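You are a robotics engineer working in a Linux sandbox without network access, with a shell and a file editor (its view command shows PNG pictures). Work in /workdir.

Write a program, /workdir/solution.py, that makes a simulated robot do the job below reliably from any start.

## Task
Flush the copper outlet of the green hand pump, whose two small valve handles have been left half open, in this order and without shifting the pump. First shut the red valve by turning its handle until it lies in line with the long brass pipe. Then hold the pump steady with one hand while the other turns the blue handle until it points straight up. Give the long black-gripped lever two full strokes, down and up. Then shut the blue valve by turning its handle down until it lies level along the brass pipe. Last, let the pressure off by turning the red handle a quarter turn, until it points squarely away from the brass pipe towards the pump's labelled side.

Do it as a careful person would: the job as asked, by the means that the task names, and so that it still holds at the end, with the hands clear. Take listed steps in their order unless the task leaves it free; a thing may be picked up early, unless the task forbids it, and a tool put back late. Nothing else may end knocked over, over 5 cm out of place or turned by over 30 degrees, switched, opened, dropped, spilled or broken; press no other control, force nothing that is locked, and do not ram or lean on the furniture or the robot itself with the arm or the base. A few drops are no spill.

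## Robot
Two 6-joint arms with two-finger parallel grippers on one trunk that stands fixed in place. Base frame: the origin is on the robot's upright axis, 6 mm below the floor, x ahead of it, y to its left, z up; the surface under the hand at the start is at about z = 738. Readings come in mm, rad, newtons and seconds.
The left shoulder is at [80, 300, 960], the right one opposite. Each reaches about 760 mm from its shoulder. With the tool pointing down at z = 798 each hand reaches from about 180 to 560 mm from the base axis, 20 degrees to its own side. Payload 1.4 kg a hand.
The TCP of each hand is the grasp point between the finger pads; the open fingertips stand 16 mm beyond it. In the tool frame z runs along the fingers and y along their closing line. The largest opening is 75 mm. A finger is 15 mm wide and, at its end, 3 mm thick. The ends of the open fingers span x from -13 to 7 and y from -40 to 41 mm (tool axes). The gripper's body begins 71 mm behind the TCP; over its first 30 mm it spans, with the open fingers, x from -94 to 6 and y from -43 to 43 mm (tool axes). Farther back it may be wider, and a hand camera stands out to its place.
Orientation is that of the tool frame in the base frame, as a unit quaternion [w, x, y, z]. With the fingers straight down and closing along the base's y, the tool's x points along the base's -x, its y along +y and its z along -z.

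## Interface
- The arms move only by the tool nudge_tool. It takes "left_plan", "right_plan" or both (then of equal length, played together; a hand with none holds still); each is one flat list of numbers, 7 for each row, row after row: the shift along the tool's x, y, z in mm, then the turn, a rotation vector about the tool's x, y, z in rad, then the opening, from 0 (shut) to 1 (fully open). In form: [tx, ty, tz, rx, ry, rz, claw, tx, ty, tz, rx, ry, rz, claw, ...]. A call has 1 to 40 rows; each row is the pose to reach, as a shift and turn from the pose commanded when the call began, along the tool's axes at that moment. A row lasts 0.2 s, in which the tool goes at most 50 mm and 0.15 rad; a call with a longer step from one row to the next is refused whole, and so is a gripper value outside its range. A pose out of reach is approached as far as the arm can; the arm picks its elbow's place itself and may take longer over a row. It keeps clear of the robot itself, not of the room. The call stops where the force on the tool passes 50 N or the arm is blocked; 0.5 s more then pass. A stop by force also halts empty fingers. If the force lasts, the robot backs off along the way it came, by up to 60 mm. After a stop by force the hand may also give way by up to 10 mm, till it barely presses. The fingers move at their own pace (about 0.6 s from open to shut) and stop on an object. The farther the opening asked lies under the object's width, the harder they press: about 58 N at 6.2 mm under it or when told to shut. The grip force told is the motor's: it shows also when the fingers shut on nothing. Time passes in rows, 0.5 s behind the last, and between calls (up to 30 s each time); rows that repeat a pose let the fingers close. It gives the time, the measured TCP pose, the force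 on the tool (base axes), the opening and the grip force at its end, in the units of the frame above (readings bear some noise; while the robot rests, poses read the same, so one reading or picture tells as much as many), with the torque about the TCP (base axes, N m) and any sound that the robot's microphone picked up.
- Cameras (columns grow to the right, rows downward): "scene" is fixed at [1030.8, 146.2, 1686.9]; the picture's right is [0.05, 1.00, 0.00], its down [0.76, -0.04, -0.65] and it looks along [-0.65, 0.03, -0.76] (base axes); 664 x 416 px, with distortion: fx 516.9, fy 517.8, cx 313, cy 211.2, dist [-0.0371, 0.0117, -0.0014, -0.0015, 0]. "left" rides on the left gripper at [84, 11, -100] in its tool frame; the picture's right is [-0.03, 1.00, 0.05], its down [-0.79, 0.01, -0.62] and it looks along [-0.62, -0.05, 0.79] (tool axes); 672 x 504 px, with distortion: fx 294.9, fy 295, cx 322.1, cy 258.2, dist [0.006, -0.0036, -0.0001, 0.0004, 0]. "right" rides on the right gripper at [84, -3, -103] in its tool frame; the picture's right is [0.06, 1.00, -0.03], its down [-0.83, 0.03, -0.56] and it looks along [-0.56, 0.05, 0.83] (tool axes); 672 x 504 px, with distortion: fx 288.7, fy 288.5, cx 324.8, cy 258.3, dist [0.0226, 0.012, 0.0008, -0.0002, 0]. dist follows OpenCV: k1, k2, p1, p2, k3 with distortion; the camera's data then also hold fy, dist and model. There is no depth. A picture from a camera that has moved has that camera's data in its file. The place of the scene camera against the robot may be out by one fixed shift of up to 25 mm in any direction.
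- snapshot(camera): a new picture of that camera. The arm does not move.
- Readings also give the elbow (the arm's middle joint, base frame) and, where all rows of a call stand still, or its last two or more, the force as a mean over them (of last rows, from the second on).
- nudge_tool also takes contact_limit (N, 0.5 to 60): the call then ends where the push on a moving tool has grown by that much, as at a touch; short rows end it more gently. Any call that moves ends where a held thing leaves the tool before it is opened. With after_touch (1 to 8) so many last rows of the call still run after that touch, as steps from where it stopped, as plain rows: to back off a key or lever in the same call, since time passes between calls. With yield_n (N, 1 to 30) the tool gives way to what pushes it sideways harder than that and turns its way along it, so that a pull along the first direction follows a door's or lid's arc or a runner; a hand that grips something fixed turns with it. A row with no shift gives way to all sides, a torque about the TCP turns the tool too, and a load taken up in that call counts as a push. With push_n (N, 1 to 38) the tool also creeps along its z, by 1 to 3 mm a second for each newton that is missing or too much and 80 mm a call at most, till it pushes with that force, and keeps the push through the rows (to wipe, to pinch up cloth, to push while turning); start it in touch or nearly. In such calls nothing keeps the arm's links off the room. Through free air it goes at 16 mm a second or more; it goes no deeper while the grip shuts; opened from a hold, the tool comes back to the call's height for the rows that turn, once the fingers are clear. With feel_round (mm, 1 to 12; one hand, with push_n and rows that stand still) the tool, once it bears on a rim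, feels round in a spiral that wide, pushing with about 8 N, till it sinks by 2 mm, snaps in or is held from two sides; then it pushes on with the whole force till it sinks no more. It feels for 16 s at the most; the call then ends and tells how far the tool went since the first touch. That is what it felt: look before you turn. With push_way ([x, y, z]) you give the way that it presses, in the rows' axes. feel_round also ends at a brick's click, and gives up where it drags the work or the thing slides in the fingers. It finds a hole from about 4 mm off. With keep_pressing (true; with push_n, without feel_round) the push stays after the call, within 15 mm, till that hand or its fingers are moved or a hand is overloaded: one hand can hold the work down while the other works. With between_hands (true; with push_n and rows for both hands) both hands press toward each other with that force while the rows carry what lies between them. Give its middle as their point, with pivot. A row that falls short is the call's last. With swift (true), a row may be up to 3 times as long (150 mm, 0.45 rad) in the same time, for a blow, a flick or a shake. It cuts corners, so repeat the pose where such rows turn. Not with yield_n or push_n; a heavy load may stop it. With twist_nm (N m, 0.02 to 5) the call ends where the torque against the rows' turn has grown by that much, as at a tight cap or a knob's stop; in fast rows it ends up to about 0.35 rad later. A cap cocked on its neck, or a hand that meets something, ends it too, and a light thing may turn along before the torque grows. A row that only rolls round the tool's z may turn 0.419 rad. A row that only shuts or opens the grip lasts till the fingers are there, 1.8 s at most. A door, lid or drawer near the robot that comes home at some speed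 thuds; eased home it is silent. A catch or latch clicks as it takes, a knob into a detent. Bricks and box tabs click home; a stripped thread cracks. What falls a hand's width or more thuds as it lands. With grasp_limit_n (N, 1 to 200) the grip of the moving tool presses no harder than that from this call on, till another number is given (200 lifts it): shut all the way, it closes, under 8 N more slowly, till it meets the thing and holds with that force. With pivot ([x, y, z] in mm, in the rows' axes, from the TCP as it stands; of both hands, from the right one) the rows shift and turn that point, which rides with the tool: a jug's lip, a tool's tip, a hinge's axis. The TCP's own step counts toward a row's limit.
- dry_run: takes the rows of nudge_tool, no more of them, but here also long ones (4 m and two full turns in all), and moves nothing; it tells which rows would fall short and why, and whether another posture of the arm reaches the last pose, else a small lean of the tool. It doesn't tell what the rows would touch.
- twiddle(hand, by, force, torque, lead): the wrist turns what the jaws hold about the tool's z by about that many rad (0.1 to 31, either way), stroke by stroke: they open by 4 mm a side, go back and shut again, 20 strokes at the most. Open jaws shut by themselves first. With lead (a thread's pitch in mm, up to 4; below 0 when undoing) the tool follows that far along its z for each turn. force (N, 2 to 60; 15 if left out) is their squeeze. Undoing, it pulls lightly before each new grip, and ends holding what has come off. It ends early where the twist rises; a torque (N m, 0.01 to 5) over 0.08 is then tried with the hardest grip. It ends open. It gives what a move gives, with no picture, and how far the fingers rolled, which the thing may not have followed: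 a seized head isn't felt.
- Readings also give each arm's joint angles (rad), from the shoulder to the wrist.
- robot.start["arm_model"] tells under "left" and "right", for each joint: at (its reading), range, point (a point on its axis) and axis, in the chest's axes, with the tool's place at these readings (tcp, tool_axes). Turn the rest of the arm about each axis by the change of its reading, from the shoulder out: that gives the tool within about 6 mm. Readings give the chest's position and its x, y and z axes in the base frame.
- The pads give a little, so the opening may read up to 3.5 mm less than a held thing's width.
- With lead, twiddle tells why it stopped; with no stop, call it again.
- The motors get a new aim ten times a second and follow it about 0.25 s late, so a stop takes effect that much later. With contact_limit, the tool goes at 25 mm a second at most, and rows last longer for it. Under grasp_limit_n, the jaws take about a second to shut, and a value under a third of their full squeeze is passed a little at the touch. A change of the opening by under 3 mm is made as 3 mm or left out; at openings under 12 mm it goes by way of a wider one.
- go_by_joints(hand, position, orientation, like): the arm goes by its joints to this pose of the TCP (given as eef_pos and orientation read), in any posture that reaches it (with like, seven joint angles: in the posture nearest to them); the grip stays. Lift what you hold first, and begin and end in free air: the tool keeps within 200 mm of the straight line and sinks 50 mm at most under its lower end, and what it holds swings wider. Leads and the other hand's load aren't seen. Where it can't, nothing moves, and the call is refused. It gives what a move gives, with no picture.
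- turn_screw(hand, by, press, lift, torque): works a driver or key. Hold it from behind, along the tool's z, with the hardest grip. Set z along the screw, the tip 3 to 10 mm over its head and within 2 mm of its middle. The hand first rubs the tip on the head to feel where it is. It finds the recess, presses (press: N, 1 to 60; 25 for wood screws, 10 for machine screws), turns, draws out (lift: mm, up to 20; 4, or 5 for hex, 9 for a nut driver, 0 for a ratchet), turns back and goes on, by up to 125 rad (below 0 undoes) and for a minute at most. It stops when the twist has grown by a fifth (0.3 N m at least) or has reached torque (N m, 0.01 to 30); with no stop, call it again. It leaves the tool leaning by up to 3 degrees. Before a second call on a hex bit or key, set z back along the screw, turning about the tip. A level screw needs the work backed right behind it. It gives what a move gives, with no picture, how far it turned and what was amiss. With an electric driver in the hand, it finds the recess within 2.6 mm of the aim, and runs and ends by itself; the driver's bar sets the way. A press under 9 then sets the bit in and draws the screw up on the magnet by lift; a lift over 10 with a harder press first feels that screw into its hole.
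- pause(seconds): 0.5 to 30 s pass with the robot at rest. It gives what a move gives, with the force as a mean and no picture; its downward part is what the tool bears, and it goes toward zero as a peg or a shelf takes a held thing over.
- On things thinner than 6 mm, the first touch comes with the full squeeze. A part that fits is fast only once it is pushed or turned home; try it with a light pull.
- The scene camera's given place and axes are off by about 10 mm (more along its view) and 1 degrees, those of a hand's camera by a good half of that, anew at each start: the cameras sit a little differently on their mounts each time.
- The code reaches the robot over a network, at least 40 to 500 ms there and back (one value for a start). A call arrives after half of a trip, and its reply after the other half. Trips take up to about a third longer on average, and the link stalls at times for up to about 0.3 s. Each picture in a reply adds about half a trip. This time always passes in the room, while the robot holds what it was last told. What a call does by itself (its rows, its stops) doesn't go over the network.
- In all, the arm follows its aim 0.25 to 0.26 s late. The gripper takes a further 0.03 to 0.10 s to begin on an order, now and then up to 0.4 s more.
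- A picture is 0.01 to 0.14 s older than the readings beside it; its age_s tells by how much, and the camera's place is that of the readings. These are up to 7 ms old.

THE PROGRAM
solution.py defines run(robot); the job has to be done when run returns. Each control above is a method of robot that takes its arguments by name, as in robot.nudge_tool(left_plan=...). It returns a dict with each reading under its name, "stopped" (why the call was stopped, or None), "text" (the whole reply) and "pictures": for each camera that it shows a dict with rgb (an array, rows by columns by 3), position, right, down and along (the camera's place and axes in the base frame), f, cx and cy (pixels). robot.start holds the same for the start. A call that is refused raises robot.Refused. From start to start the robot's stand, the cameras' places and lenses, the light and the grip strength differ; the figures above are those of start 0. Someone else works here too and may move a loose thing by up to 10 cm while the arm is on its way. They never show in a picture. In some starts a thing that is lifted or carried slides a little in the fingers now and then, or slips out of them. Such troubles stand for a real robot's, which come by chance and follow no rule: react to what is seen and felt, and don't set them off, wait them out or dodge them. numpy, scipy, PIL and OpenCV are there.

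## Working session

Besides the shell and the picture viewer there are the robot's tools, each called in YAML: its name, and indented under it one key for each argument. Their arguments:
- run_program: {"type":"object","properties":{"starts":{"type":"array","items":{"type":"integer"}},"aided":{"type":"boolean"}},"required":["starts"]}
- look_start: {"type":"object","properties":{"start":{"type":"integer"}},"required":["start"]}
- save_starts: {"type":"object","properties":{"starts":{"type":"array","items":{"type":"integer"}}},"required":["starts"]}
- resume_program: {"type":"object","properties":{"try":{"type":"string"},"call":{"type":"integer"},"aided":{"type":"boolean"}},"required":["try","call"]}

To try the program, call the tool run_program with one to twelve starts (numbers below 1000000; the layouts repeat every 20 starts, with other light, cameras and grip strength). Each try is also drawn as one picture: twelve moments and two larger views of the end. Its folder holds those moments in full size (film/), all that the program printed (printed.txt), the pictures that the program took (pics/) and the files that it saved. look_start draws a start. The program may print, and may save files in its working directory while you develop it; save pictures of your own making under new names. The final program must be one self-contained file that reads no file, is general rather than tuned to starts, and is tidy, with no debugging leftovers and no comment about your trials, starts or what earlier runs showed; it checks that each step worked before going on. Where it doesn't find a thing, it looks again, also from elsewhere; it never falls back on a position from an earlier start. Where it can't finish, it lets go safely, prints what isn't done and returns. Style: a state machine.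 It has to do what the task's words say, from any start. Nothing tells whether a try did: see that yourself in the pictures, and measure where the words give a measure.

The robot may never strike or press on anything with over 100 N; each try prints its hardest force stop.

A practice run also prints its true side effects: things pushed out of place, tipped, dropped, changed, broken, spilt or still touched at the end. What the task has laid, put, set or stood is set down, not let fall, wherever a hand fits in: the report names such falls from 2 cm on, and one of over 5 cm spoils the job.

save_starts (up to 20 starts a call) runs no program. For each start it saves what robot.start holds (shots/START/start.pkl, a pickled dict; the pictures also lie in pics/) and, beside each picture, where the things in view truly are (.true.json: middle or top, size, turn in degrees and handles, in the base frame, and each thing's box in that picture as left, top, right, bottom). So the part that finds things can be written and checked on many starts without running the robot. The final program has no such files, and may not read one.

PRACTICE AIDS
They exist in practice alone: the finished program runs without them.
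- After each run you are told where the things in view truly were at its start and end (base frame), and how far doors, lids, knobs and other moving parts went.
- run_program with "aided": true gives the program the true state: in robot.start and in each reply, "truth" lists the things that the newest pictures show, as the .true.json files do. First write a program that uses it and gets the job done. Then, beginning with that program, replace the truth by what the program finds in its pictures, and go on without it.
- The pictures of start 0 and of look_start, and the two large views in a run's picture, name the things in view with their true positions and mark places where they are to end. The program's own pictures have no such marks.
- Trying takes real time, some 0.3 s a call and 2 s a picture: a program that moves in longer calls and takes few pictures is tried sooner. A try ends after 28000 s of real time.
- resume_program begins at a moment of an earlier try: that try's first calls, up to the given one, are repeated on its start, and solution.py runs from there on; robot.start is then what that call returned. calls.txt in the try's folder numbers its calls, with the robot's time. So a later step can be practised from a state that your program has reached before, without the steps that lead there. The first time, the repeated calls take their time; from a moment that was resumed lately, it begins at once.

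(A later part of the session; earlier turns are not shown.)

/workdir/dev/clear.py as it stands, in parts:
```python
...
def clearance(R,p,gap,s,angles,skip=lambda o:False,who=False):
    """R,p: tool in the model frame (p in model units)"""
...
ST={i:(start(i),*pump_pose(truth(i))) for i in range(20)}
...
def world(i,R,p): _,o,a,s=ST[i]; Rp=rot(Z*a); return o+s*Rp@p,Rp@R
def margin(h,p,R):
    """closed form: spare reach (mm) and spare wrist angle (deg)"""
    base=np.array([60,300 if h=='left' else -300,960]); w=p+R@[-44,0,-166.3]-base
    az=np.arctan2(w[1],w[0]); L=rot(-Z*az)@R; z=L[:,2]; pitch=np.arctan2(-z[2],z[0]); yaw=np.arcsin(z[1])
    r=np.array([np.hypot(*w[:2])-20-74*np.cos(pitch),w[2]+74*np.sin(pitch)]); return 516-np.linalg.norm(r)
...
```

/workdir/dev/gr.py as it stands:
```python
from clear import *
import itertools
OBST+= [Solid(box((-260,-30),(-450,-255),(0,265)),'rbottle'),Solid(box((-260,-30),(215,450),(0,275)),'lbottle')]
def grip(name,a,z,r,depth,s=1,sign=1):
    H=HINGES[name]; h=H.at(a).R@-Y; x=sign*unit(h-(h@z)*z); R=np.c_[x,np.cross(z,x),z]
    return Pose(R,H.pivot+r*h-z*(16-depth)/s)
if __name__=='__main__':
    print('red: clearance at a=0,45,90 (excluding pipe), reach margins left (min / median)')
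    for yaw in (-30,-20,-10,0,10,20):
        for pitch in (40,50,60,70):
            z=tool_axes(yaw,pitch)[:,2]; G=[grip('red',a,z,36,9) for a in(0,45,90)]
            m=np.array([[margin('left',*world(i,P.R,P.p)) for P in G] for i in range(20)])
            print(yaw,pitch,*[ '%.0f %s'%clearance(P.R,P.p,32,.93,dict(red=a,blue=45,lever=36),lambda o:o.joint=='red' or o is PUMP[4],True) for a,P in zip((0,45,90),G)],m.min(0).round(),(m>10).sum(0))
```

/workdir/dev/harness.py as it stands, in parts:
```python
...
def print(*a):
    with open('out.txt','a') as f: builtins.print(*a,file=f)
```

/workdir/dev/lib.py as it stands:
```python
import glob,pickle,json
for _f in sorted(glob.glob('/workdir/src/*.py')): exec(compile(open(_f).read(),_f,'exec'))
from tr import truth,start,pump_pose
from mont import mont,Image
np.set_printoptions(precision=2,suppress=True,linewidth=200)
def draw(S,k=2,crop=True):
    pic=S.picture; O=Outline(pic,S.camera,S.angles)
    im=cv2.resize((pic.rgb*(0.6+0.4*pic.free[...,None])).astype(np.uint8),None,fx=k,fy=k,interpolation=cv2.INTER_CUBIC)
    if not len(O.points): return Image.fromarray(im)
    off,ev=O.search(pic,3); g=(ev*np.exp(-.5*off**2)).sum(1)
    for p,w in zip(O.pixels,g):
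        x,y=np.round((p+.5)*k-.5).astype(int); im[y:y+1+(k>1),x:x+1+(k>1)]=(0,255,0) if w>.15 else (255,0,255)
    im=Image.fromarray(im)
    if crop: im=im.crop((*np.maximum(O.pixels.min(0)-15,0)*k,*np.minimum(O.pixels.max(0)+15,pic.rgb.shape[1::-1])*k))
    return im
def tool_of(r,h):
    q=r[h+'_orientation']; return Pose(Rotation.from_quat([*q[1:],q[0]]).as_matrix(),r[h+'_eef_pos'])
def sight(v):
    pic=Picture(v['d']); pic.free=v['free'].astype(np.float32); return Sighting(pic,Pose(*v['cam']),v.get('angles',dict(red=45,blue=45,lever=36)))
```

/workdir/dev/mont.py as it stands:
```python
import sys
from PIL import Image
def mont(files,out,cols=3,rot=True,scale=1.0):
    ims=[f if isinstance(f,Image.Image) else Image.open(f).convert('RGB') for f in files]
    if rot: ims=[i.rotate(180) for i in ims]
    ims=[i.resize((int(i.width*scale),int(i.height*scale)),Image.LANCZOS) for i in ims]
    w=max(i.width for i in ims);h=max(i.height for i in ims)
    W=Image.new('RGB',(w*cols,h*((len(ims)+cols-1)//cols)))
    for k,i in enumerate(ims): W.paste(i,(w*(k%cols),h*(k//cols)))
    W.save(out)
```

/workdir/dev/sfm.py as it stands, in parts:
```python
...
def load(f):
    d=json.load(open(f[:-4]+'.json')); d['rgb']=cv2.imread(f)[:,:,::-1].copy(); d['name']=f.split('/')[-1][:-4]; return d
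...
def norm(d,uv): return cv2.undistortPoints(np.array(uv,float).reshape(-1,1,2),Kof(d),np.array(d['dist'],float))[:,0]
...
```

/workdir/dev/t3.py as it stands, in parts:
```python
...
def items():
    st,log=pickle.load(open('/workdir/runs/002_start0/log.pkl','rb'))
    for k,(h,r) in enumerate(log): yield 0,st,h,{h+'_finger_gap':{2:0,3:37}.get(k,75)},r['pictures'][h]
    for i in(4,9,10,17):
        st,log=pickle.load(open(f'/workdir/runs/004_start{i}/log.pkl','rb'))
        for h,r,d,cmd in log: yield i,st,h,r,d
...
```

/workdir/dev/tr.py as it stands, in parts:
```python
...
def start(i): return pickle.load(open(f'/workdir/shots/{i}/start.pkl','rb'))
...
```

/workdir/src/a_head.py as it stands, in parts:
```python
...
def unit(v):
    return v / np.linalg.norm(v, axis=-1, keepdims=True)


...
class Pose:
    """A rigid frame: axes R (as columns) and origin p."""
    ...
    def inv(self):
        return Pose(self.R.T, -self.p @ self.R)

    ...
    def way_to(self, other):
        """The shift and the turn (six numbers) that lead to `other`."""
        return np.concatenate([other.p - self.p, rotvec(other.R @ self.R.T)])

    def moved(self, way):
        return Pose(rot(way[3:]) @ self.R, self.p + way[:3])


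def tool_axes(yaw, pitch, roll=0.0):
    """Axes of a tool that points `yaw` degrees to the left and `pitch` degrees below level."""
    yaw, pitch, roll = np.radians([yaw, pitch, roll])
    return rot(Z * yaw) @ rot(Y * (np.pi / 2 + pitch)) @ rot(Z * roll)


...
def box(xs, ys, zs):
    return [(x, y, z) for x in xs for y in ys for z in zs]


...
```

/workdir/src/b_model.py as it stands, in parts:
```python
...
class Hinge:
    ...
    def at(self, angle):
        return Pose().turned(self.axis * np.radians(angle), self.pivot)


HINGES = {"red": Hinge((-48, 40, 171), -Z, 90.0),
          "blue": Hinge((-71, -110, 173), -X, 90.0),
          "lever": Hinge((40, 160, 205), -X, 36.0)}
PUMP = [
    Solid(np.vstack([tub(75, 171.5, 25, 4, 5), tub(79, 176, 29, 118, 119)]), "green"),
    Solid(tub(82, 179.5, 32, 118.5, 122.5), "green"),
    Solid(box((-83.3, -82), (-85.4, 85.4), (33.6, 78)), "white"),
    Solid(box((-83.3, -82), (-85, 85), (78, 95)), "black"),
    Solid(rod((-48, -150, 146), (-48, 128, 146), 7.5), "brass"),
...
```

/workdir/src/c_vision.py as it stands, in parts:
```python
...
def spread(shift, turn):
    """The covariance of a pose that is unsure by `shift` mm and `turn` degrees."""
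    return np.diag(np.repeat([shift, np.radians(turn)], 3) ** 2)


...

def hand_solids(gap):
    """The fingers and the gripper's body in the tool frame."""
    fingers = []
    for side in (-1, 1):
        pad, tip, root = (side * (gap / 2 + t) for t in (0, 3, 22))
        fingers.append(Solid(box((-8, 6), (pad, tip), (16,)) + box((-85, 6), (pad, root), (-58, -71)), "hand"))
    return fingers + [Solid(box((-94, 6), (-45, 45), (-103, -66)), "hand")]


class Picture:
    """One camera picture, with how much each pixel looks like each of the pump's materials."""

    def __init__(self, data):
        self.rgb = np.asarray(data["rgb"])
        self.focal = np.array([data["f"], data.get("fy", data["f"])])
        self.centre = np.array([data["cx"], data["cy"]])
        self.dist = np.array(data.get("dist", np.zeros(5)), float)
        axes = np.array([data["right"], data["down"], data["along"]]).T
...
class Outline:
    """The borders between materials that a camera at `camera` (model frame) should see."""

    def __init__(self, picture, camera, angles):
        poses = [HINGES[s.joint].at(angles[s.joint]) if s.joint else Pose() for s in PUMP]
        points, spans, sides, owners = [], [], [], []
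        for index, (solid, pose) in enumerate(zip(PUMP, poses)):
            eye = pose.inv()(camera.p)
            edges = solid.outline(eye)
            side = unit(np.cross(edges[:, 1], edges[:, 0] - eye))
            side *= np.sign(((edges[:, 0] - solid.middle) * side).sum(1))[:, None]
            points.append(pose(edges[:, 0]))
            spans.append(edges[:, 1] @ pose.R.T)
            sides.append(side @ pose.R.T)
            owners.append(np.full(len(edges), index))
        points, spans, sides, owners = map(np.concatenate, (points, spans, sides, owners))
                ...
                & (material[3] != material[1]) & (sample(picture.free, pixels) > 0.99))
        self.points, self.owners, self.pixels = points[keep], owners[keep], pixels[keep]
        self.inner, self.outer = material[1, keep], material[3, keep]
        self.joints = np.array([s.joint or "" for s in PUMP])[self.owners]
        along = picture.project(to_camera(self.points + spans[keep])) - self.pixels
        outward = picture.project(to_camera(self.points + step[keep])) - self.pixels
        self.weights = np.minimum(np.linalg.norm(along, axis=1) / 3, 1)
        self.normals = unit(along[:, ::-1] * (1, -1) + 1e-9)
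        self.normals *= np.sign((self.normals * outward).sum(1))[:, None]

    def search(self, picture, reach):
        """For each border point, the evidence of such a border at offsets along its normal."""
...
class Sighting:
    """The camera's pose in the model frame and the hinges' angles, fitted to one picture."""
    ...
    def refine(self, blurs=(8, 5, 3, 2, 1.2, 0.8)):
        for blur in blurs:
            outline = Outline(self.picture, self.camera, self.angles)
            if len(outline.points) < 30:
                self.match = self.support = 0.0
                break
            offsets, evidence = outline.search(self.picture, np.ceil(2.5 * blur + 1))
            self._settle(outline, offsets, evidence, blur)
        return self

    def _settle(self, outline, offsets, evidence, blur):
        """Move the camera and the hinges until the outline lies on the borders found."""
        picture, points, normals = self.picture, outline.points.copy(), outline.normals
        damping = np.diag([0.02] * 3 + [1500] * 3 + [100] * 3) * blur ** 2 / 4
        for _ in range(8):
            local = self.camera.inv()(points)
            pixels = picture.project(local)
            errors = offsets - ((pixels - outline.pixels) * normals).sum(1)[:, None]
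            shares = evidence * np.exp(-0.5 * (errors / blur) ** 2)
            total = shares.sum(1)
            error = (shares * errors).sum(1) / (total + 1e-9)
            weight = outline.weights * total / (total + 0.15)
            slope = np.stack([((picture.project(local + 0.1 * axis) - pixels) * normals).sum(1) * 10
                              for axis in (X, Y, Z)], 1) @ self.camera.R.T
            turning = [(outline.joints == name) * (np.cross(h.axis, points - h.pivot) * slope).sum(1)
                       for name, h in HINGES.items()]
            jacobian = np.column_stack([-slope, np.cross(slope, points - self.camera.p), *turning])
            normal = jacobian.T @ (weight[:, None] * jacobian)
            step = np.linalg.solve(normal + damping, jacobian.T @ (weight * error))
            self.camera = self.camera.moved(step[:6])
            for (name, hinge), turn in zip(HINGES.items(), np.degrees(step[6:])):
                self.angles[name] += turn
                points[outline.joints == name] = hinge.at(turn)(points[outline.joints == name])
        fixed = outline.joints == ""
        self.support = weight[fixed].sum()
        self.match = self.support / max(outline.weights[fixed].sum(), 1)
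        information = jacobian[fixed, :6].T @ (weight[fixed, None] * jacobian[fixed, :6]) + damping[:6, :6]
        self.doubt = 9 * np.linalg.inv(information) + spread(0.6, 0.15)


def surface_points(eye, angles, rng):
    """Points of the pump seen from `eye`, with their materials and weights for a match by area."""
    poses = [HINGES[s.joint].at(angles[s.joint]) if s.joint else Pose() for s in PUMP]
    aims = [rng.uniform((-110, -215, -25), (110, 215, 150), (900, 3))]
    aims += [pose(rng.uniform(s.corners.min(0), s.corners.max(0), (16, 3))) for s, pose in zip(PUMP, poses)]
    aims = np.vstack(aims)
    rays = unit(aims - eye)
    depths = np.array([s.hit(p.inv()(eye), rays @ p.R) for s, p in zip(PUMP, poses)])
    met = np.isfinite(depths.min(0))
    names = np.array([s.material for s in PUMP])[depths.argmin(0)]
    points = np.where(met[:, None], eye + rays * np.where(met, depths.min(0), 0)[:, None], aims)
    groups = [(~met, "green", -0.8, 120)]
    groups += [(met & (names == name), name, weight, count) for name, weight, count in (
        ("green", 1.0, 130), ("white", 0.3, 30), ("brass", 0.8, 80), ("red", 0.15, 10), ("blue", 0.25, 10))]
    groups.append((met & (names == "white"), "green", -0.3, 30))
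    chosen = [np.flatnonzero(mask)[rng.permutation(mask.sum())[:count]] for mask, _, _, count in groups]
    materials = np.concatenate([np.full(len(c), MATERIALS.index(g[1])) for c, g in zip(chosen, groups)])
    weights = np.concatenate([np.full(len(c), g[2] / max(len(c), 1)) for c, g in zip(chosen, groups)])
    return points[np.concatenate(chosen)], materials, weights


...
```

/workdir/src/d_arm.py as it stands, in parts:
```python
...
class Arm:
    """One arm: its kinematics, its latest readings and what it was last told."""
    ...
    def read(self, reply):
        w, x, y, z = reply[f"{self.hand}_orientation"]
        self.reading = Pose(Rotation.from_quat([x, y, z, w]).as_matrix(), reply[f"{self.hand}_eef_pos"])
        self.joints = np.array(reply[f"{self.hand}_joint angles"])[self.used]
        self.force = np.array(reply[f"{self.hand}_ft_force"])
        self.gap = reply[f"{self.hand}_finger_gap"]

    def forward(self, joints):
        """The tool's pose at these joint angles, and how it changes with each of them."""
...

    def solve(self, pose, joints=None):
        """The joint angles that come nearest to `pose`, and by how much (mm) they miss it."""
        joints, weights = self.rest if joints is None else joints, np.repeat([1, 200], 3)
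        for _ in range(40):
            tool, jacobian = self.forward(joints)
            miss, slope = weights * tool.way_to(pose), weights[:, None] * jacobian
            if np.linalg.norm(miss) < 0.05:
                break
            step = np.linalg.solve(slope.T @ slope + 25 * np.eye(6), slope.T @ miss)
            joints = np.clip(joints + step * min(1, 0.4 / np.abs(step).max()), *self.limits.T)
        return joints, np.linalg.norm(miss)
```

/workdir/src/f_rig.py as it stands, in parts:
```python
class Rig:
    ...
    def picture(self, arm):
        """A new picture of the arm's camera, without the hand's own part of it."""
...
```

```bash
cd /workdir && cat $(ls -d runs/* | tail -1)/out.txt | sed 's/\.0,/,/g; s/  */ /g; s/pump //'
```

```text
look left 0.57 366 tool moved [ -51.7 -167. 35. ] [44.3 45.7 36.1] scale 0.992
look right 0.63 242 tool moved [ 11.9 -10. -18. ] [43.3 42.3 35.9] scale 0.964
look left 0.54 455 tool moved [-4.6 -4.9 1.1] [43.4 45.5 35.9] scale 0.969
look left 0.53 514 tool moved [-1.3 -0.5 -2.9] [44.4 45.6 35.9] scale 0.968
look left 0.47 376 tool moved [ 1.8 -3.5 -2.4] [42.9 46.6 35.7] scale 0.960
place [2.9 1.3]
place [4.1 2. 2.1 2.8 2.7]
look left 0.41 267 tool moved [0. 0. 0.] [43.6 29.9 35.9] scale 0.960
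grasp 14.6 [ 0.5 -0.7 2.3] 44.92167051888892 [ 1.7 -0.2 0.2] TRUE r 45 b 45 l 36 [634, 200, 858.0] -85.0
 36.9 42.6 u 0.00 [-0.1 -0. 2. ] [ 0.2 -0.5 -0.1] 14.6 [ 1.7 0.8 -0.5] [0.37, 0.31, -0.91] r 44 b 45 l 36 [634, 200, 858.0] -85.0
 34.6 39.7 u -0.11 [-0.2 0.1 2.2] [ 0. -0.7 -0. ] 14.6 [-7.3 2. 0.2] [0.5, -0.5, -0.83] r 42 b 45 l 36 [634, 200, 858.0] -85.0
 31.7 36.9 u -0.22 [-0.6 0.4 2.1] [ 0.1 -0.8 -0. ] 14.6 [-4.9 0.4 -0.8] [0.52, -0.63, -0.71] r 39 b 45 l 36 [634, 200, 858.0] -85.0
 28.9 33.8 u -0.32 [-1.1 0.6 1.8] [ 0.1 -1.3 -0. ] 14.6 [-0.2 -0.7 0.1] [0.53, -0.87, -0.73] r 36 b 45 l 36 [634, 200, 858.0] -85.0
 25.8 30.6 u -0.42 [-1.4 0.7 1.3] [ 0.1 -1.6 -0. ] 15.0 [ 2.4 -0.6 -0.9] [0.6, -0.56, -0.84] r 34 b 45 l 36 [634, 200, 858.0] -85.0
 22.6 26.9 u -0.51 [-1.1 0.4 1.5] [-0. -1.9 0. ] 15.0 [-2.6 -0.6 -0.1] [0.69, -0.81, -0.76] r 30 b 45 l 36 [634, 200, 858.0] -85.0
 18.9 23.2 u -0.60 [-1.5 0.9 1.1] [ 0.1 -2.1 -0. ] 15.0 [-4.5 -0.6 0.6] [0.76, -0.78, -0.72] r 27 b 45 l 36 [634, 200, 858.0] -85.0
 15.2 19.6 u -0.69 [-1.5 0.8 0.7] [ 0.2 -2.2 -0. ] 15.0 [ 0.4 -1.2 -0.8] [0.9, -0.7, -0.82] r 24 b 45 l 36 [634, 200, 858.0] -85.0
 11.6 16.0 u -0.77 [-1.7 1.2 0.9] [ 0.3 -2.5 -0.1] 15.0 [-2.7 -2.1 0. ] [0.94, -0.9, -0.68] r 21 b 45 l 36 [634, 200, 858.0] -85.0
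 8.0 12.6 u -0.86 [-1.6 1.3 0.6] [ 0.4 -2.6 -0.1] 15.3 [-4.9 -1.7 -0.5] [1.02, -0.77, -0.77] r 19 b 45 l 36 [634, 200, 858.0] -85.0
 4.6 8.8 u -0.95 [-1.8 1.2 0.4] [ 0.5 -2.9 -0.1] 15.6 [-6.9 -0.9 0.1] [1.05, -0.85, -0.69] r 16 b 45 l 36 [634, 200, 858.0] -85.0
 0.8 4.4 u -1.04 [-2. 1.8 -0.3] [ 0.6 -2.9 -0.1] 15.6 [-12.2 -0.9 -0.1] [1.08, -0.7, -0.75] r 12 b 45 l 36 [634, 200, 858.0] -85.0
 -3.0 1.2 u -1.11 [-2.1 1.8 -0.6] [ 0.6 -2.9 -0. ] 15.6 [ 0.1 -3.4 0.3] [1.24, -0.71, -0.84] r 10 b 45 l 36 [634, 200, 858.0] -85.0
 -3.0 0.5 u -1.19 [-2.2 2. -0.4] [ 0.8 -3.2 -0. ] 15.6 [-4.7 -2.3 -0.4] [1.26, -0.71, -0.77] r 9 b 45 l 36 [634, 200, 858.0] -85.0
relaxed 5.092445151864913 TRUE r 9 b 45 l 36 [634, 200, 858.0] -85.0
look left 0.42 207 tool moved [0. 0. 0.] [-4.6 45. 36.3] scale 0.960
off TRUE r 9 b 45 l 36 [634, 200, 858.0] -85.0
look left 0.51 501 tool moved [ 1.2 1.1 -0.1] [10.1 45.6 36. ] scale 0.959
look left 0.57 247 tool moved [-2.3 -1.8 -0.7] [14.4 45. 35.2] scale 0.959
place [4.3 1. ]
hold 47.3 TRUE r 9 b 45 l 36 [634, 200, 858.0] -85.0
look right 0.61 508 tool moved [13. -8.2 6.3] [ 8.7 45.5 35.8] scale 0.959
look right 0.62 197 tool moved [ 0.8 -0.3 0.7] [-0. 44.4 36.1] scale 0.959
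place [4.3 0.2]
place [5.2 1.4]
look right 0.57 179 tool moved [0. 0. 0.] [ 0. 44.5 35.6] scale 0.959
grasp 13.9 [-1. -1.3 1.1] 45.00089900759085 [-5. -3.4 -0.1] TRUE r 9 b 45 l 36 [634, 200, 858.0] -85.0
 53.0 47.4 u 0.00 [ 0.7 0. -0.5] [ 0.2 -0.2 0. ] 13.9 [-5.1 -4.4 -2.2] [0.76, -0.2, -0.75] r 9 b 47 l 36 [634, 200, 858.0] -85.0
 55.4 50.2 u 0.11 [ 1.1 -0. -0.7] [ 0.3 -0.5 0. ] 13.9 [-5. -4.6 -1.9] [0.79, -0.28, -0.66] r 9 b 50 l 36 [634, 200, 858.0] -85.0
 58.2 53.6 u 0.22 [ 0.7 -0.6 -0.2] [ 0.6 -1. 0.1] 13.9 [-6.4 -4.3 -1.2] [0.85, -0.33, -0.73] r 9 b 53 l 36 [634, 200, 858.0] -85.0
 61.6 56.9 u 0.31 [ 0.2 -1.5 0.4] [ 0.6 -1.2 0.1] 13.9 [-9.8 -7.3 -2.2] [1, -0.55, -0.73] r 9 b 56 l 36 [634, 200, 858.0] -85.0
 64.9 61.2 u 0.40 [ 0.3 -1.7 0. ] [ 1. -1.3 0.2] 13.9 [-4.7 -1.5 -1.2] [0.99, -0.77, -0.84] r 9 b 60 l 36 [634, 200, 858.0] -85.0
 69.2 65.8 u 0.48 [ 0.4 -1.8 -0.7] [ 1. -1.3 0.2] 13.9 [-4.1 -2.9 -2.8] [0.95, -0.77, -0.7] r 9 b 65 l 36 [634, 200, 858.0] -85.0
 73.8 70.9 u 0.54 [ 0.9 -1.7 -1. ] [ 1.4 -1.1 0.4] 13.6 [-9.5 -7.3 -1.8] [0.97, -1, -0.57] r 9 b 70 l 36 [634, 200, 858.0] -85.0
 78.9 77.2 u 0.60 [ 0.8 -0.8 -2. ] [ 0.8 -0.4 0.2] 13.3 [ 0.1 -0.7 -1.8] [0.96, -0.36, -0.33] r 9 b 77 l 36 [634, 200, 858.0] -85.0
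 85.2 83.6 u 0.64 [ 1.4 -0.7 -2.2] [ 0.4 -0.1 0.1] 13.3 [-4.9 -5. -0.8] [0.85, -0.29, -0.17] r 9 b 83 l 36 [634, 200, 858.0] -85.0
 91.6 90.0 u 0.67 [ 1.5 0.5 -2.2] [0.2 0. 0.1] 13.3 [-8.7 -8.8 -0.2] [1.04, -0.41, -0.11] r 9 b 90 l 36 [634, 200, 858.0] -85.0
 93.0 90.7 u 0.70 [ 1.1 -1.1 -1.3] [0.3 0. 0.1] 13.3 [-8.3 -8.3 -0.9] [1.19, -0.14, -0.14] r 9 b 90 l 36 [634, 200, 858.0] -85.0
 93.0 90.8 u 0.75 [ 1.2 -1. -1.5] [0.4 0. 0.1] 13.3 [-7.6 -7.4 -0.9] [1.18, -0.19, -0.19] r 9 b 90 l 36 [634, 200, 858.0] -85.0
relaxed 90.43288270030602 TRUE r 9 b 90 l 36 [634, 200, 858.0] -85.0
look right 0.50 227 tool moved [ 0.4 0.1 -0.8] [ 8.4 91.6 36.4] scale 0.958
off TRUE r 9 b 90 l 36 [634, 200, 858.0] -85.0
look right 0.62 399 tool moved [-1. 0.8 -0.9] [ 9.2 89.1 35.8] scale 0.958
look left 0.56 390 tool moved [ 0.6 2.5 -3.4] [ 9. 91. 35.6] scale 0.958
MISS 24.083332307651425 [-0. 0.6 1.5 -0.1 1. 2.1]
place [ 8.7 10.9 11.4 13.1 8. ]
MISS 26.635390406041772 [-0. 0.7 1.4 -0.1 1. 2.1]
place [21.4 13.8 11.9 10.9 10.8]
look left 0.42 144 tool moved [0. 0. 0.] [ 9.7 90. 35.4] scale 0.958
grasp 27.5 [-0.2 1.8 1. ] 35.46800572964809 [-0.1 -2.1 -0.2] TRUE r 9 b 90 l 35 [634, 200, 858.0] -85.0
MISS 5.760022641274138 [ 0. 0.7 1.4 -0. 1.1 2.1]
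 29.5 31.5 u 0.00 [-1.3 0.4 -0.7] [ 2. -0.9 5.4] 26.9 [19.7 -5. -1.1] [-0.99, 0.27, 0.32] r 9 b 90 l 31 [634, 200, 858.0] -85.0
 25.5 28.8 u -0.31 [-1.7 0.3 -0.7] [ 2.4 -1.5 5.2] 26.9 [14. -4.2 -0.3] [-1.04, -0.15, 0.31] r 9 b 90 l 28 [634, 200, 858.0] -85.0
 22.8 25.2 u -0.81 [-2.3 0.2 -0.8] [ 2.3 -1.7 4.9] 26.9 [ 8.7 -5.8 0.1] [-1, -0.08, 0.36] r 9 b 90 l 25 [634, 200, 858.0] -85.0
 19.2 20.1 u -1.16 [-3. 0.4 -1.2] [ 2.2 -1.4 4.3] 26.5 [ 9.3 -6.2 3.6] [-0.65, 0.33, 0.48] r 9 b 90 l 20 [634, 200, 858.0] -85.0
 14.1 14.7 u -1.30 [-3.7 0.4 -1.3] [ 2.5 -1.3 3.8] 26.2 [15.1 -7.1 2.1] [-0.64, 0.19, 0.35] r 9 b 90 l 14 [634, 200, 858.0] -85.0
 8.7 8.5 u -1.38 [-4.7 0.8 -2.1] [ 2.8 -0.8 3.2] 26.2 [11.9 -8.4 2.9] [-0.37, 0.39, 0.45] r 9 b 90 l 8 [633, 200, 858.0] -85.0
 2.5 2.0 u -1.35 [-5.4 0.8 -2.4] [ 3.3 -0.7 2.8] 25.8 [ 3.7 -6.2 1.5] [-0.55, 0.03, 0.49] r 9 b 90 l 2 [633, 200, 858.0] -85.0
 -3.0 0.1 u -1.28 [-5.9 0.5 -2.1] [ 3.5 -0.6 2.9] 25.8 [ 8.6 -7.4 2. ] [-0.9, 0.13, 0.6] r 9 b 90 l 0 [633, 200, 858.0] -85.0
 -3.0 -0.4 u -1.75 [-6.1 0.7 -2.4] [ 3.2 -0.5 2.4] 25.8 [ 1.4 -6.7 5.8] [-1.07, -0.37, 0.72] r 9 b 90 l 0 [633, 200, 858.0] -85.0
relaxed 1.21835135030874 TRUE r 9 b 90 l 0 [633, 200, 858.0] -85.0
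look left 0.25 69 tool moved [0. 0. 0.] [ 5.3 90.6 -0.2] scale 0.958
 7.2 8.5 u 0.00 [-3.6 0.4 -1.2] [ 3.1 -0.1 3.3] 25.8 [13.3 -6. 0.1] [-0.69, 0.08, 0.62] r 9 b 90 l 8 [633, 200, 858.0] -85.0
 14.5 14.8 u -0.20 [-2.8 0.6 -1.5] [ 2.6 -0. 3.2] 25.8 [21. -7.1 0. ] [-1.09, -0.71, 0.34] r 9 b 90 l 14 [633, 200, 858.0] -85.0
 20.8 20.3 u -0.23 [-2.3 0.8 -1.5] [2.1 0.4 3.2] 25.8 [16.2 -6.4 -0.3] [-0.85, -0.24, 0.42] r 9 b 90 l 19 [633, 200, 858.0] -85.0
 26.3 25.4 u -0.17 [-1.9 0.8 -1.6] [1.9 0.4 3.1] 25.8 [12.9 -6.6 -0.9] [-0.71, -0.05, 0.44] r 9 b 90 l 24 [633, 200, 858.0] -85.0
MISS 11.769654595933353 [ 0. 0.7 1.4 -0. 1.1 2.1]
 31.4 29.3 u -0.03 [-1.3 1.1 -1.8] [1.6 0.5 3.5] 25.8 [19.3 -7.9 0.5] [-1.14, -0.23, 0.53] r 9 b 90 l 28 [633, 200, 858.0] -85.0
MISS 24.160592125486403 [-0. 0.7 1.4 -0.1 1. 2.1]
 35.3 31.8 u 0.30 [ 1.4 2.9 -3.6] [0.8 1.5 4.1] 25.8 [16.2 -9.8 -0.4] [-1.11, 0.44, 0.64] r 9 b 90 l 31 [631, 198, 858.0] -86.0
MISS 32.69535738627814 [-0. 0.7 1.4 -0.1 1. 2.1]
 37.8 33.5 u 0.81 [ 6.7 6.3 -6.9] [-0.4 3.2 5.2] 26.2 [ 13.2 -10.9 0. ] [-1.75, -0.17, 0.72] r 9 b 90 l 33 [627, 195, 859.0] -89.0
MISS 36.56045245962036 [-0. 0.7 1.4 -0.1 1. 2.1]
 39.0 35.8 u 1.46 [ 8.3 8. -8.8] [-0.8 3.1 7.1] 26.5 [ 15.3 -11.8 -0.4] [-1.25, 0.51, 0.75] r 9 b 90 l 35 [625, 194, 859.0] -90.0
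relaxed 34.62804877211074 TRUE r 9 b 90 l 35 [626, 194, 858.0] -90.0
look left 0.40 116 tool moved [0. 0. 0.] [ 7.6 90. 34.9] scale 0.958
off TRUE r 9 b 90 l 36 [626, 194, 858.0] -90.0
```

```bash
cd /workdir
cd dev && cat > gr3.py <<'EOF'
from gr import *
A=Arm('left',start(0))
def lev(a,z,follow,r=222,depth=15,s=1,off=0):
    H=HINGES['lever']; h=H.at(a*follow).R@-Y; x=unit(h-(h@z)*z); R=np.c_[x,np.cross(z,x),z]
    return Pose(R,H.pivot+r*H.at(a+off).R@-Y-R@[-7,0,16-depth]/s)
def ik(i,P):
    p,R=world(i,P.R,P.p); q,e=A.solve(Pose(R,p)); return margin('left',p,R),np.degrees(q[5]),np.degrees(q[3]),e
print('down')
for r in (208,218):
 for yaw in (-25,-15,-5):
  for pitch in (25,30,36,42):
    z=tool_axes(yaw,pitch)[:,2]; m=np.array([ik(i,lev(0,z,.55,r,s=ST[i][3])) for i in range(20)]); cs=[]
    for s in(.93,1.07):
        P=lev(0,z,.55,r,s=s,off=-1); cs.append(clearance(P.R,P.p,31,s,dict(red=0,blue=90,lever=0),lambda o:o.joint=='lever',True))
    print(r,yaw,pitch,*['%.0f %s'%(c,w[:16]) for c,w in cs],m[:,0].min().round(),(m[:,0]>10).sum(),m[:,1].max().round())
print('up')
for yaw in (-30,-20,-10,0):
  for pitch in (5,15,25):
    z=tool_axes(yaw,pitch)[:,2]; m=np.array([ik(i,lev(37,z,.55,212,s=ST[i][3])) for i in range(20)])
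    print(yaw,pitch,m[:,0].min().round(),(m[:,0]>10).sum(),m[:,1].min().round(),m[:,1].max().round())
EOF
python gr3.py
```

```text
down
208 -25 25 5 brass[-48. -30.  9 brass[-48. -30.  19.0 20 102.0
208 -25 30 10 brass[-48. -30.  14 brass[-48. -30.  8.0 18 104.0
208 -25 36 15 brass[-48. -30.  18 brass[-48. -30.  -9.0 11 107.0
208 -25 42 19 piston[ 40. 105. 25 brass[-48. -30.  -29.0 8 109.0
208 -15 25 4 brass[-48. -30.  7 brass[-48. -30.  24.0 20 103.0
208 -15 30 9 brass[-48. -30.  12 brass[-48. -30.  10.0 20 105.0
208 -15 36 13 brass[-48. -30.  18 brass[-48. -30.  -9.0 12 108.0
208 -15 42 18 brass[-48. -30.  22 brass[-48. -30.  -30.0 8 110.0
208 -5 25 4 brass[-48. -30.  7 brass[-48. -30.  19.0 20 105.0
208 -5 30 9 brass[-48. -30.  12 brass[-48. -30.  4.0 19 108.0
208 -5 36 14 brass[-48. -30.  16 copper[ -48. -11 -15.0 12 110.0
208 -5 42 18 brass[-48. -30.  22 brass[-48. -30.  -36.0 8 112.0
218 -25 25 4 brass[-48. -30.  8 brass[-48. -30.  17.0 20 103.0
218 -25 30 8 brass[-48. -30.  12 brass[-48. -30.  5.0 18 105.0
218 -25 36 13 brass[-48. -30.  18 brass[-48. -30.  -13.0 11 107.0
218 -25 42 19 brass[-48. -30.  22 brass[-48. -30.  -33.0 8 109.0
218 -15 25 3 brass[-48. -30.  7 brass[-48. -30.  20.0 20 104.0
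218 -15 30 8 brass[-48. -30.  12 brass[-48. -30.  5.0 19 106.0
218 -15 36 13 brass[-48. -30.  17 brass[-48. -30.  -13.0 11 109.0
218 -15 42 17 brass[-48. -30.  22 brass[-48. -30.  -34.0 8 111.0
218 -5 25 3 brass[-48. -30.  7 brass[-48. -30.  13.0 20 106.0
218 -5 30 9 brass[-48. -30.  12 brass[-48. -30.  -1.0 19 108.0
218 -5 36 13 brass[-48. -30.  18 brass[-48. -30.  -20.0 11 111.0
218 -5 42 18 brass[-48. -30.  22 brass[-48. -30.  -41.0 8 113.0
up
-30 5 34.0 20 113.0 115.0
-30 15 15.0 20 112.0 117.0
-30 25 -15.0 12 110.0 118.0
-20 5 45.0 20 112.0 113.0
-20 15 22.0 20 112.0 117.0
-20 25 -9.0 13 111.0 118.0
-10 5 46.0 20 111.0 113.0
-10 15 23.0 20 112.0 117.0
-10 25 -8.0 14 112.0 118.0
0 5 40.0 20 111.0 113.0
0 15 17.0 20 113.0 118.0
0 25 -15.0 13 113.0 118.0
```

```bash
cd /workdir && python - <<'EOF'
p='/workdir/src/c_vision.py'; s=open(p).read()
a=s.index('def hand_solids'); b=s.index('class Picture')
s=s[:a]+'''def hand_parts(gap):
    """The corners of the fingers and of the gripper's body, in the tool frame."""
    fingers = []
    for side in (-1, 1):
        pad, tip, root = (side * (gap / 2 + t) for t in (0, 3, 22))
        fingers.append(box((-8, 6), (pad, tip), (16,)) + box((-85, 6), (pad, root), (-58, -71)))
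    return fingers + [box((-94, 6), (-45, 45), (-103, -66))]


WRIST_PARTS = [box((-100, -10), (-32, 32), (-230, -103)), box((-10, 125), (-22, 22), (-160, -105))]


'''+s[b:]
s=s.replace('''    def __init__(self, picture, camera, angles):
        poses = [HINGES[s.joint].at(angles[s.joint]) if s.joint else Pose() for s in PUMP]
        points, spans, sides, owners = [], [], [], []
        for index, (solid, pose) in enumerate(zip(PUMP, poses)):
''','''    def __init__(self, picture, camera, angles, only=None):
        poses = part_poses(angles)
        points, spans, sides, owners = [], [], [], []
        for index, (solid, pose) in enumerate(zip(PUMP, poses)):
            if only and solid.joint != only:
                continue
''')
s=s.replace("    poses = [HINGES[s.joint].at(angles[s.joint]) if s.joint else Pose() for s in PUMP]\n    aims","    poses = part_poses(angles)\n    aims")
s=s.replace('''        self.normals *= np.sign((self.normals * outward).sum(1))[:, None]
''','''        self.normals *= np.sign((self.normals * outward).sum(1))[:, None]
        self.slack = 0.5 * picture.focal[0] / to_camera(self.points)[:, 2:]     # the model's error in pixels
''')
s=s.replace("shares = evidence * np.exp(-0.5 * (errors / blur) ** 2)","shares = evidence * np.exp(-0.5 * (errors / np.hypot(blur, outline.slack)) ** 2)")
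s=s.replace("np.ceil(2.5 * blur + 1))","np.ceil(2.5 * blur + 2))")
s=s.replace('''

def surface_points''','''
    def measure(self, name):
        """A hinge's angle, searched over its whole travel; None if its handle isn't plain to see."""
        results = []
        for angle in np.linspace(-0.1, 1.1, 109) * HINGES[name].travel:
            outline = Outline(self.picture, self.camera, {**self.angles, name: angle}, only=name)
            if len(outline.points):
                offsets, evidence = outline.search(self.picture, 4)
                found = (evidence * np.exp(-0.5 * (offsets / np.hypot(1, outline.slack)) ** 2)).sum(1)
                results.append((angle, outline.weights @ (found / (found + 0.15)), outline.weights.sum()))
        angle, found, whole = max(results, key=lambda r: r[1] - 0.25 * r[2], default=(0, 0, 0))
        self.res = np.array(results)
        return angle if found > max(6, 0.4 * whole) else None


def surface_points''')
open(p,'w').write(s)
p='/workdir/src/b_model.py'; s=open(p).read()
s+='''

def part_poses(angles):
    """The pose of each of the pump's solids with the hinges at these angles."""
    poses = {name: hinge.at(angles[name]) for name, hinge in HINGES.items()}
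    return [poses.get(solid.joint, Pose()) for solid in PUMP]

'''
open(p,'w').write(s)
p='/workdir/src/d_arm.py'; s=open(p).read()
a=s.index('    def solve')
s=s[:a]+'''    def solve(self, pose, joints=None):
        """The joint angles that come nearest to `pose`, and by how much (mm) they miss it."""
        joints, weights = self.rest if joints is None else joints, np.repeat([1, 100], 3)
        for _ in range(40):
            tool, jacobian = self.forward(joints)
            miss, slope = weights * tool.way_to(pose), weights[:, None] * jacobian
            for _ in range(2):
                step = np.linalg.solve(slope.T @ slope + 100 * np.eye(6), slope.T @ miss)
                slope[:, np.where(step < 0, joints <= self.limits[:, 0], joints >= self.limits[:, 1])] = 0
            if np.abs(step).max() < 1e-4:
                break
            joints = np.clip(joints + step * min(1, 0.3 / np.abs(step).max()), *self.limits.T)
        return joints, np.linalg.norm(miss)
'''
open(p,'w').write(s)
EOF
cat > dev/t6.py <<'EOF'
from lib import *
import time
D=pickle.load(open('views.pkl','rb')); rng=np.random.default_rng(0); bad=[]
for v in D[::2]:
    S=sight(v).refine(); t=time.time(); txt=''
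    for n in HINGES:
        a=S.measure(n); r=S.res
        if len(r):
            sc=r[:,1]-.25*r[:,2]; k=sc.argmax(); far=np.abs(r[:,0]-r[k,0])>HINGES[n].travel*.15
            txt+=' | %s %5.1f %3.0f %.2f (2nd %.2f)'%('ok' if a is not None else '--',r[k,0],r[k,1],r[k,1]/r[k,2],(r[far,1]/np.maximum(r[far,2],15)).max(initial=0))
    f=[]
    for k in range(5):
        W=Sighting(S.picture,S.camera.moved(rng.normal(size=6)*[30,30,10,.01,.01,.05]),S.angles).refine()
        if np.linalg.norm(W.camera.p-S.camera.p)>6: f.append((W.match,W.support,np.linalg.norm(W.camera.p-S.camera.p)))
    print(v['i'],v['h'][0],'%.2f %3.0f'%(S.match,S.support),'false %.2f %3.0f %3.0f'%max(f,default=(0,0,0)),txt)
EOF
cd dev; time python t6.py
```

```text
0 l 0.59 423 false 0.26 184  66  | ok  44.0  24 0.70 (2nd 0.44) | ok  46.0  26 0.78 (2nd 0.22) | ok  36.0 105 0.77 (2nd 0.23)
0 l 0.60 527 false 0.30 277  31  | ok  45.0  42 0.66 (2nd 0.29) | ok  45.0  48 0.77 (2nd 0.21) | ok  36.0  77 0.73 (2nd 0.25)
0 l 0.61 311 false 0.21 149  66  | ok  46.0  39 0.47 (2nd 0.24) | ok  45.0  46 0.74 (2nd 0.20) | ok  36.0 109 0.68 (2nd 0.24)
0 l 0.56 365 false 0.47 307  14  | ok  45.0  31 0.68 (2nd 0.41) | ok  45.0  26 0.76 (2nd 0.31) | ok  36.0 125 0.77 (2nd 0.21)
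0 l 0.62 502 false 0.23 201  44  | ok  46.0  39 0.65 (2nd 0.33) | ok  46.0  25 0.69 (2nd 0.39) | ok  36.0  64 0.72 (2nd 0.28)
0 r 0.63 499 false 0.16 129  93  | ok  44.0  14 0.76 (2nd 0.22) | ok  44.0  48 0.82 (2nd 0.19) | ok  36.0  81 0.76 (2nd 0.21)
4 l 0.64 221 false 0.42 136  62  | ok  46.0  34 0.81 (2nd 0.24) | --  -1.6   3 0.45 (2nd 0.00)
4 l 0.58 137 false 0.42  89  63 
4 l 0.64 152 false 0.40 100  43  | --  15.0   0 0.21 (2nd 0.01)
4 l 0.61 454 false 0.36 241  33  | ok  46.0  46 0.78 (2nd 0.74) | ok  45.0  32 0.71 (2nd 0.40) | ok  36.0  98 0.65 (2nd 0.21)
4 l 0.65 578 false 0.36 308  39  | ok  47.0  33 0.80 (2nd 0.57) | ok  46.0  52 0.78 (2nd 0.15) | ok  35.6  87 0.68 (2nd 0.17)
4 r 0.56 192 false 0.24  92  21  | --  16.0   0 0.00 (2nd 0.00) | ok  45.0  20 0.82 (2nd 0.33) | --  11.6   0 0.00 (2nd 0.01)
4 r 0.61 413 false 0.40 264  65  | ok  45.0   7 0.47 (2nd 0.32) | ok  45.0  38 0.78 (2nd 0.22) | ok  36.4  15 0.78 (2nd 0.43)
9 l 0.52  62 false 0.51  55  35 
9 l 0.27  13 false 0.32   9  99 
9 l 0.08   6 false 0.15   6  44 
9 l 0.60 393 false 0.39 260  53  | ok  46.0  41 0.69 (2nd 0.59) | ok  45.0  12 0.67 (2nd 0.28) | ok  36.0  21 0.80 (2nd 0.24)
9 l 0.60 452 false 0.26 185  66  | ok  46.0  42 0.81 (2nd 0.16) | ok  35.6  69 0.77 (2nd 0.08)
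9 r 0.49 168 false 0.35 122  56  | --  58.0   0 0.00 (2nd 0.02) | --  -3.2   0 0.00 (2nd 0.00)
9 r 0.50 156 false 0.43 114  78  | ok  44.0  23 0.84 (2nd 0.30) | --  13.6   0 0.00 (2nd 0.00)
10 l 0.60 253 false 0.25  93 157  | ok  46.0  30 0.77 (2nd 0.31) | --  27.6   3 0.85 (2nd 0.20)
10 l 0.58 170 false 0.39 112  21 
10 l 0.65 178 false 0.39 104 149  | --  44.0   4 0.57 (2nd 0.26)
10 l 0.51 335 false 0.29 203  38  | ok  50.0  46 0.70 (2nd 0.64) | ok  46.0  25 0.55 (2nd 0.45) | ok  36.4  73 0.63 (2nd 0.26)
10 l 0.62 582 false 0.21 188  58  | ok  47.0  30 0.60 (2nd 0.44) | ok  46.0  53 0.68 (2nd 0.22) | ok  36.0 100 0.71 (2nd 0.19)
10 r 0.53 234 false 0.30 126  65  | ok  44.0  22 0.77 (2nd 0.29) | --   8.0   0 0.01 (2nd 0.16)
10 r 0.58 481 false 0.46 372  14  | ok  44.0  12 0.48 (2nd 0.27) | ok  45.0  37 0.84 (2nd 0.11) | ok  35.2  26 0.66 (2nd 0.40)
17 l 0.60 234 false 0.33 127  50  | ok  46.0  36 0.82 (2nd 0.26) | ok  -0.4  13 0.75 (2nd 0.00)
17 l 0.53 119 false 0.43  85  53 
17 l 0.62 202 false 0.36 100  43  | ok  45.0  22 0.68 (2nd 0.46)
17 l 0.58 350 false 0.37 238  26  | ok  48.0  48 0.62 (2nd 0.60) | ok  46.0  31 0.59 (2nd 0.37) | ok  36.0  37 0.61 (2nd 0.33)
17 l 0.63 488 false 0.33 256  68  | ok  46.0  12 0.78 (2nd 0.33) | ok  46.0  53 0.70 (2nd 0.29) | ok  36.0  70 0.61 (2nd 0.24)
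17 r 0.53 205 false 0.21  89  93  | ok  44.0  29 0.81 (2nd 0.24) | --  16.4   0 0.04 (2nd 0.03)
17 r 0.52 371 false 0.41 287  15  | ok  44.0  14 0.58 (2nd 0.20) | ok  44.0  44 0.84 (2nd 0.13) | ok  35.6  18 0.53 (2nd 0.28)
real	1m20.111s
user	2m5.923s
sys	0m0.295s
```

```bash
cd /workdir && python - <<'EOF'
p='/workdir/src/c_vision.py'; s=open(p).read()
a=s.index('        fixed = outline.joints == ""'); b=s.index('    def measure')
s=s[:a]+'''        fixed = outline.joints == ""
        found, whole = ((jacobian[fixed, :6].T * w[fixed]) @ jacobian[fixed, :6] for w in (weight, outline.weights))
        self.support = weight[fixed].sum()
        self.match = np.linalg.eigvals(np.linalg.solve(whole[:3, :3] + damping[:3, :3], found[:3, :3])).real.min()
        self.m6 = np.linalg.eigvals(np.linalg.solve(whole + damping[:6, :6], found)).real.min()
        self.doubt = 9 * np.linalg.inv(found + damping[:6, :6]) + spread(0.6, 0.15)

'''+s[b:]
open(p,'w').write(s)
EOF
cat > dev/t6.py <<'EOF'
from lib import *
D=pickle.load(open('views.pkl','rb')); rng=np.random.default_rng(0); T=[];F=[]
for v in D:
    S=sight(v).refine()
    if S.support<120: continue
    T.append((S.match,S.m6,S.support))
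    for k in range(5):
        W=Sighting(S.picture,S.camera.moved(rng.normal(size=6)*[25,25,10,.01,.01,.05]),S.angles).refine()
        if np.linalg.norm(W.camera.p-S.camera.p)>6 and W.support>120: F.append((W.match,W.m6,W.support,np.linalg.norm(W.camera.p-S.camera.p)))
T=np.array(T);F=np.array(F); print(len(T),len(F))
for k in(0,1): print(np.sort(T[:,k])[:14],np.median(T[:,k])); print(F[np.argsort(-F[:,k])[:10]][:,[k,3]].T)
EOF
cd dev; OMP_NUM_THREADS=1 python t6.py
```

```text
60 85
[0.31 0.32 0.32 0.34 0.35 0.35 0.36 0.36 0.37 0.37 0.4  0.42 0.42 0.43] 0.5096318623746046
[[  0.45   0.45   0.45   0.42   0.33   0.3    0.28   0.27   0.23   0.23]
 [  6.22   8.52   6.2    9.21  76.18   7.22 102.69  34.25  19.19  28.53]]
[0.06 0.16 0.17 0.22 0.23 0.23 0.23 0.24 0.24 0.25 0.26 0.26 0.28 0.28] 0.36650239135237594
[[  0.39   0.39   0.39   0.28   0.26   0.2    0.2    0.2    0.19   0.19]
 [  6.2    6.22   9.21   8.52  76.18   7.22  28.92 102.69  41.39  34.25]]
```

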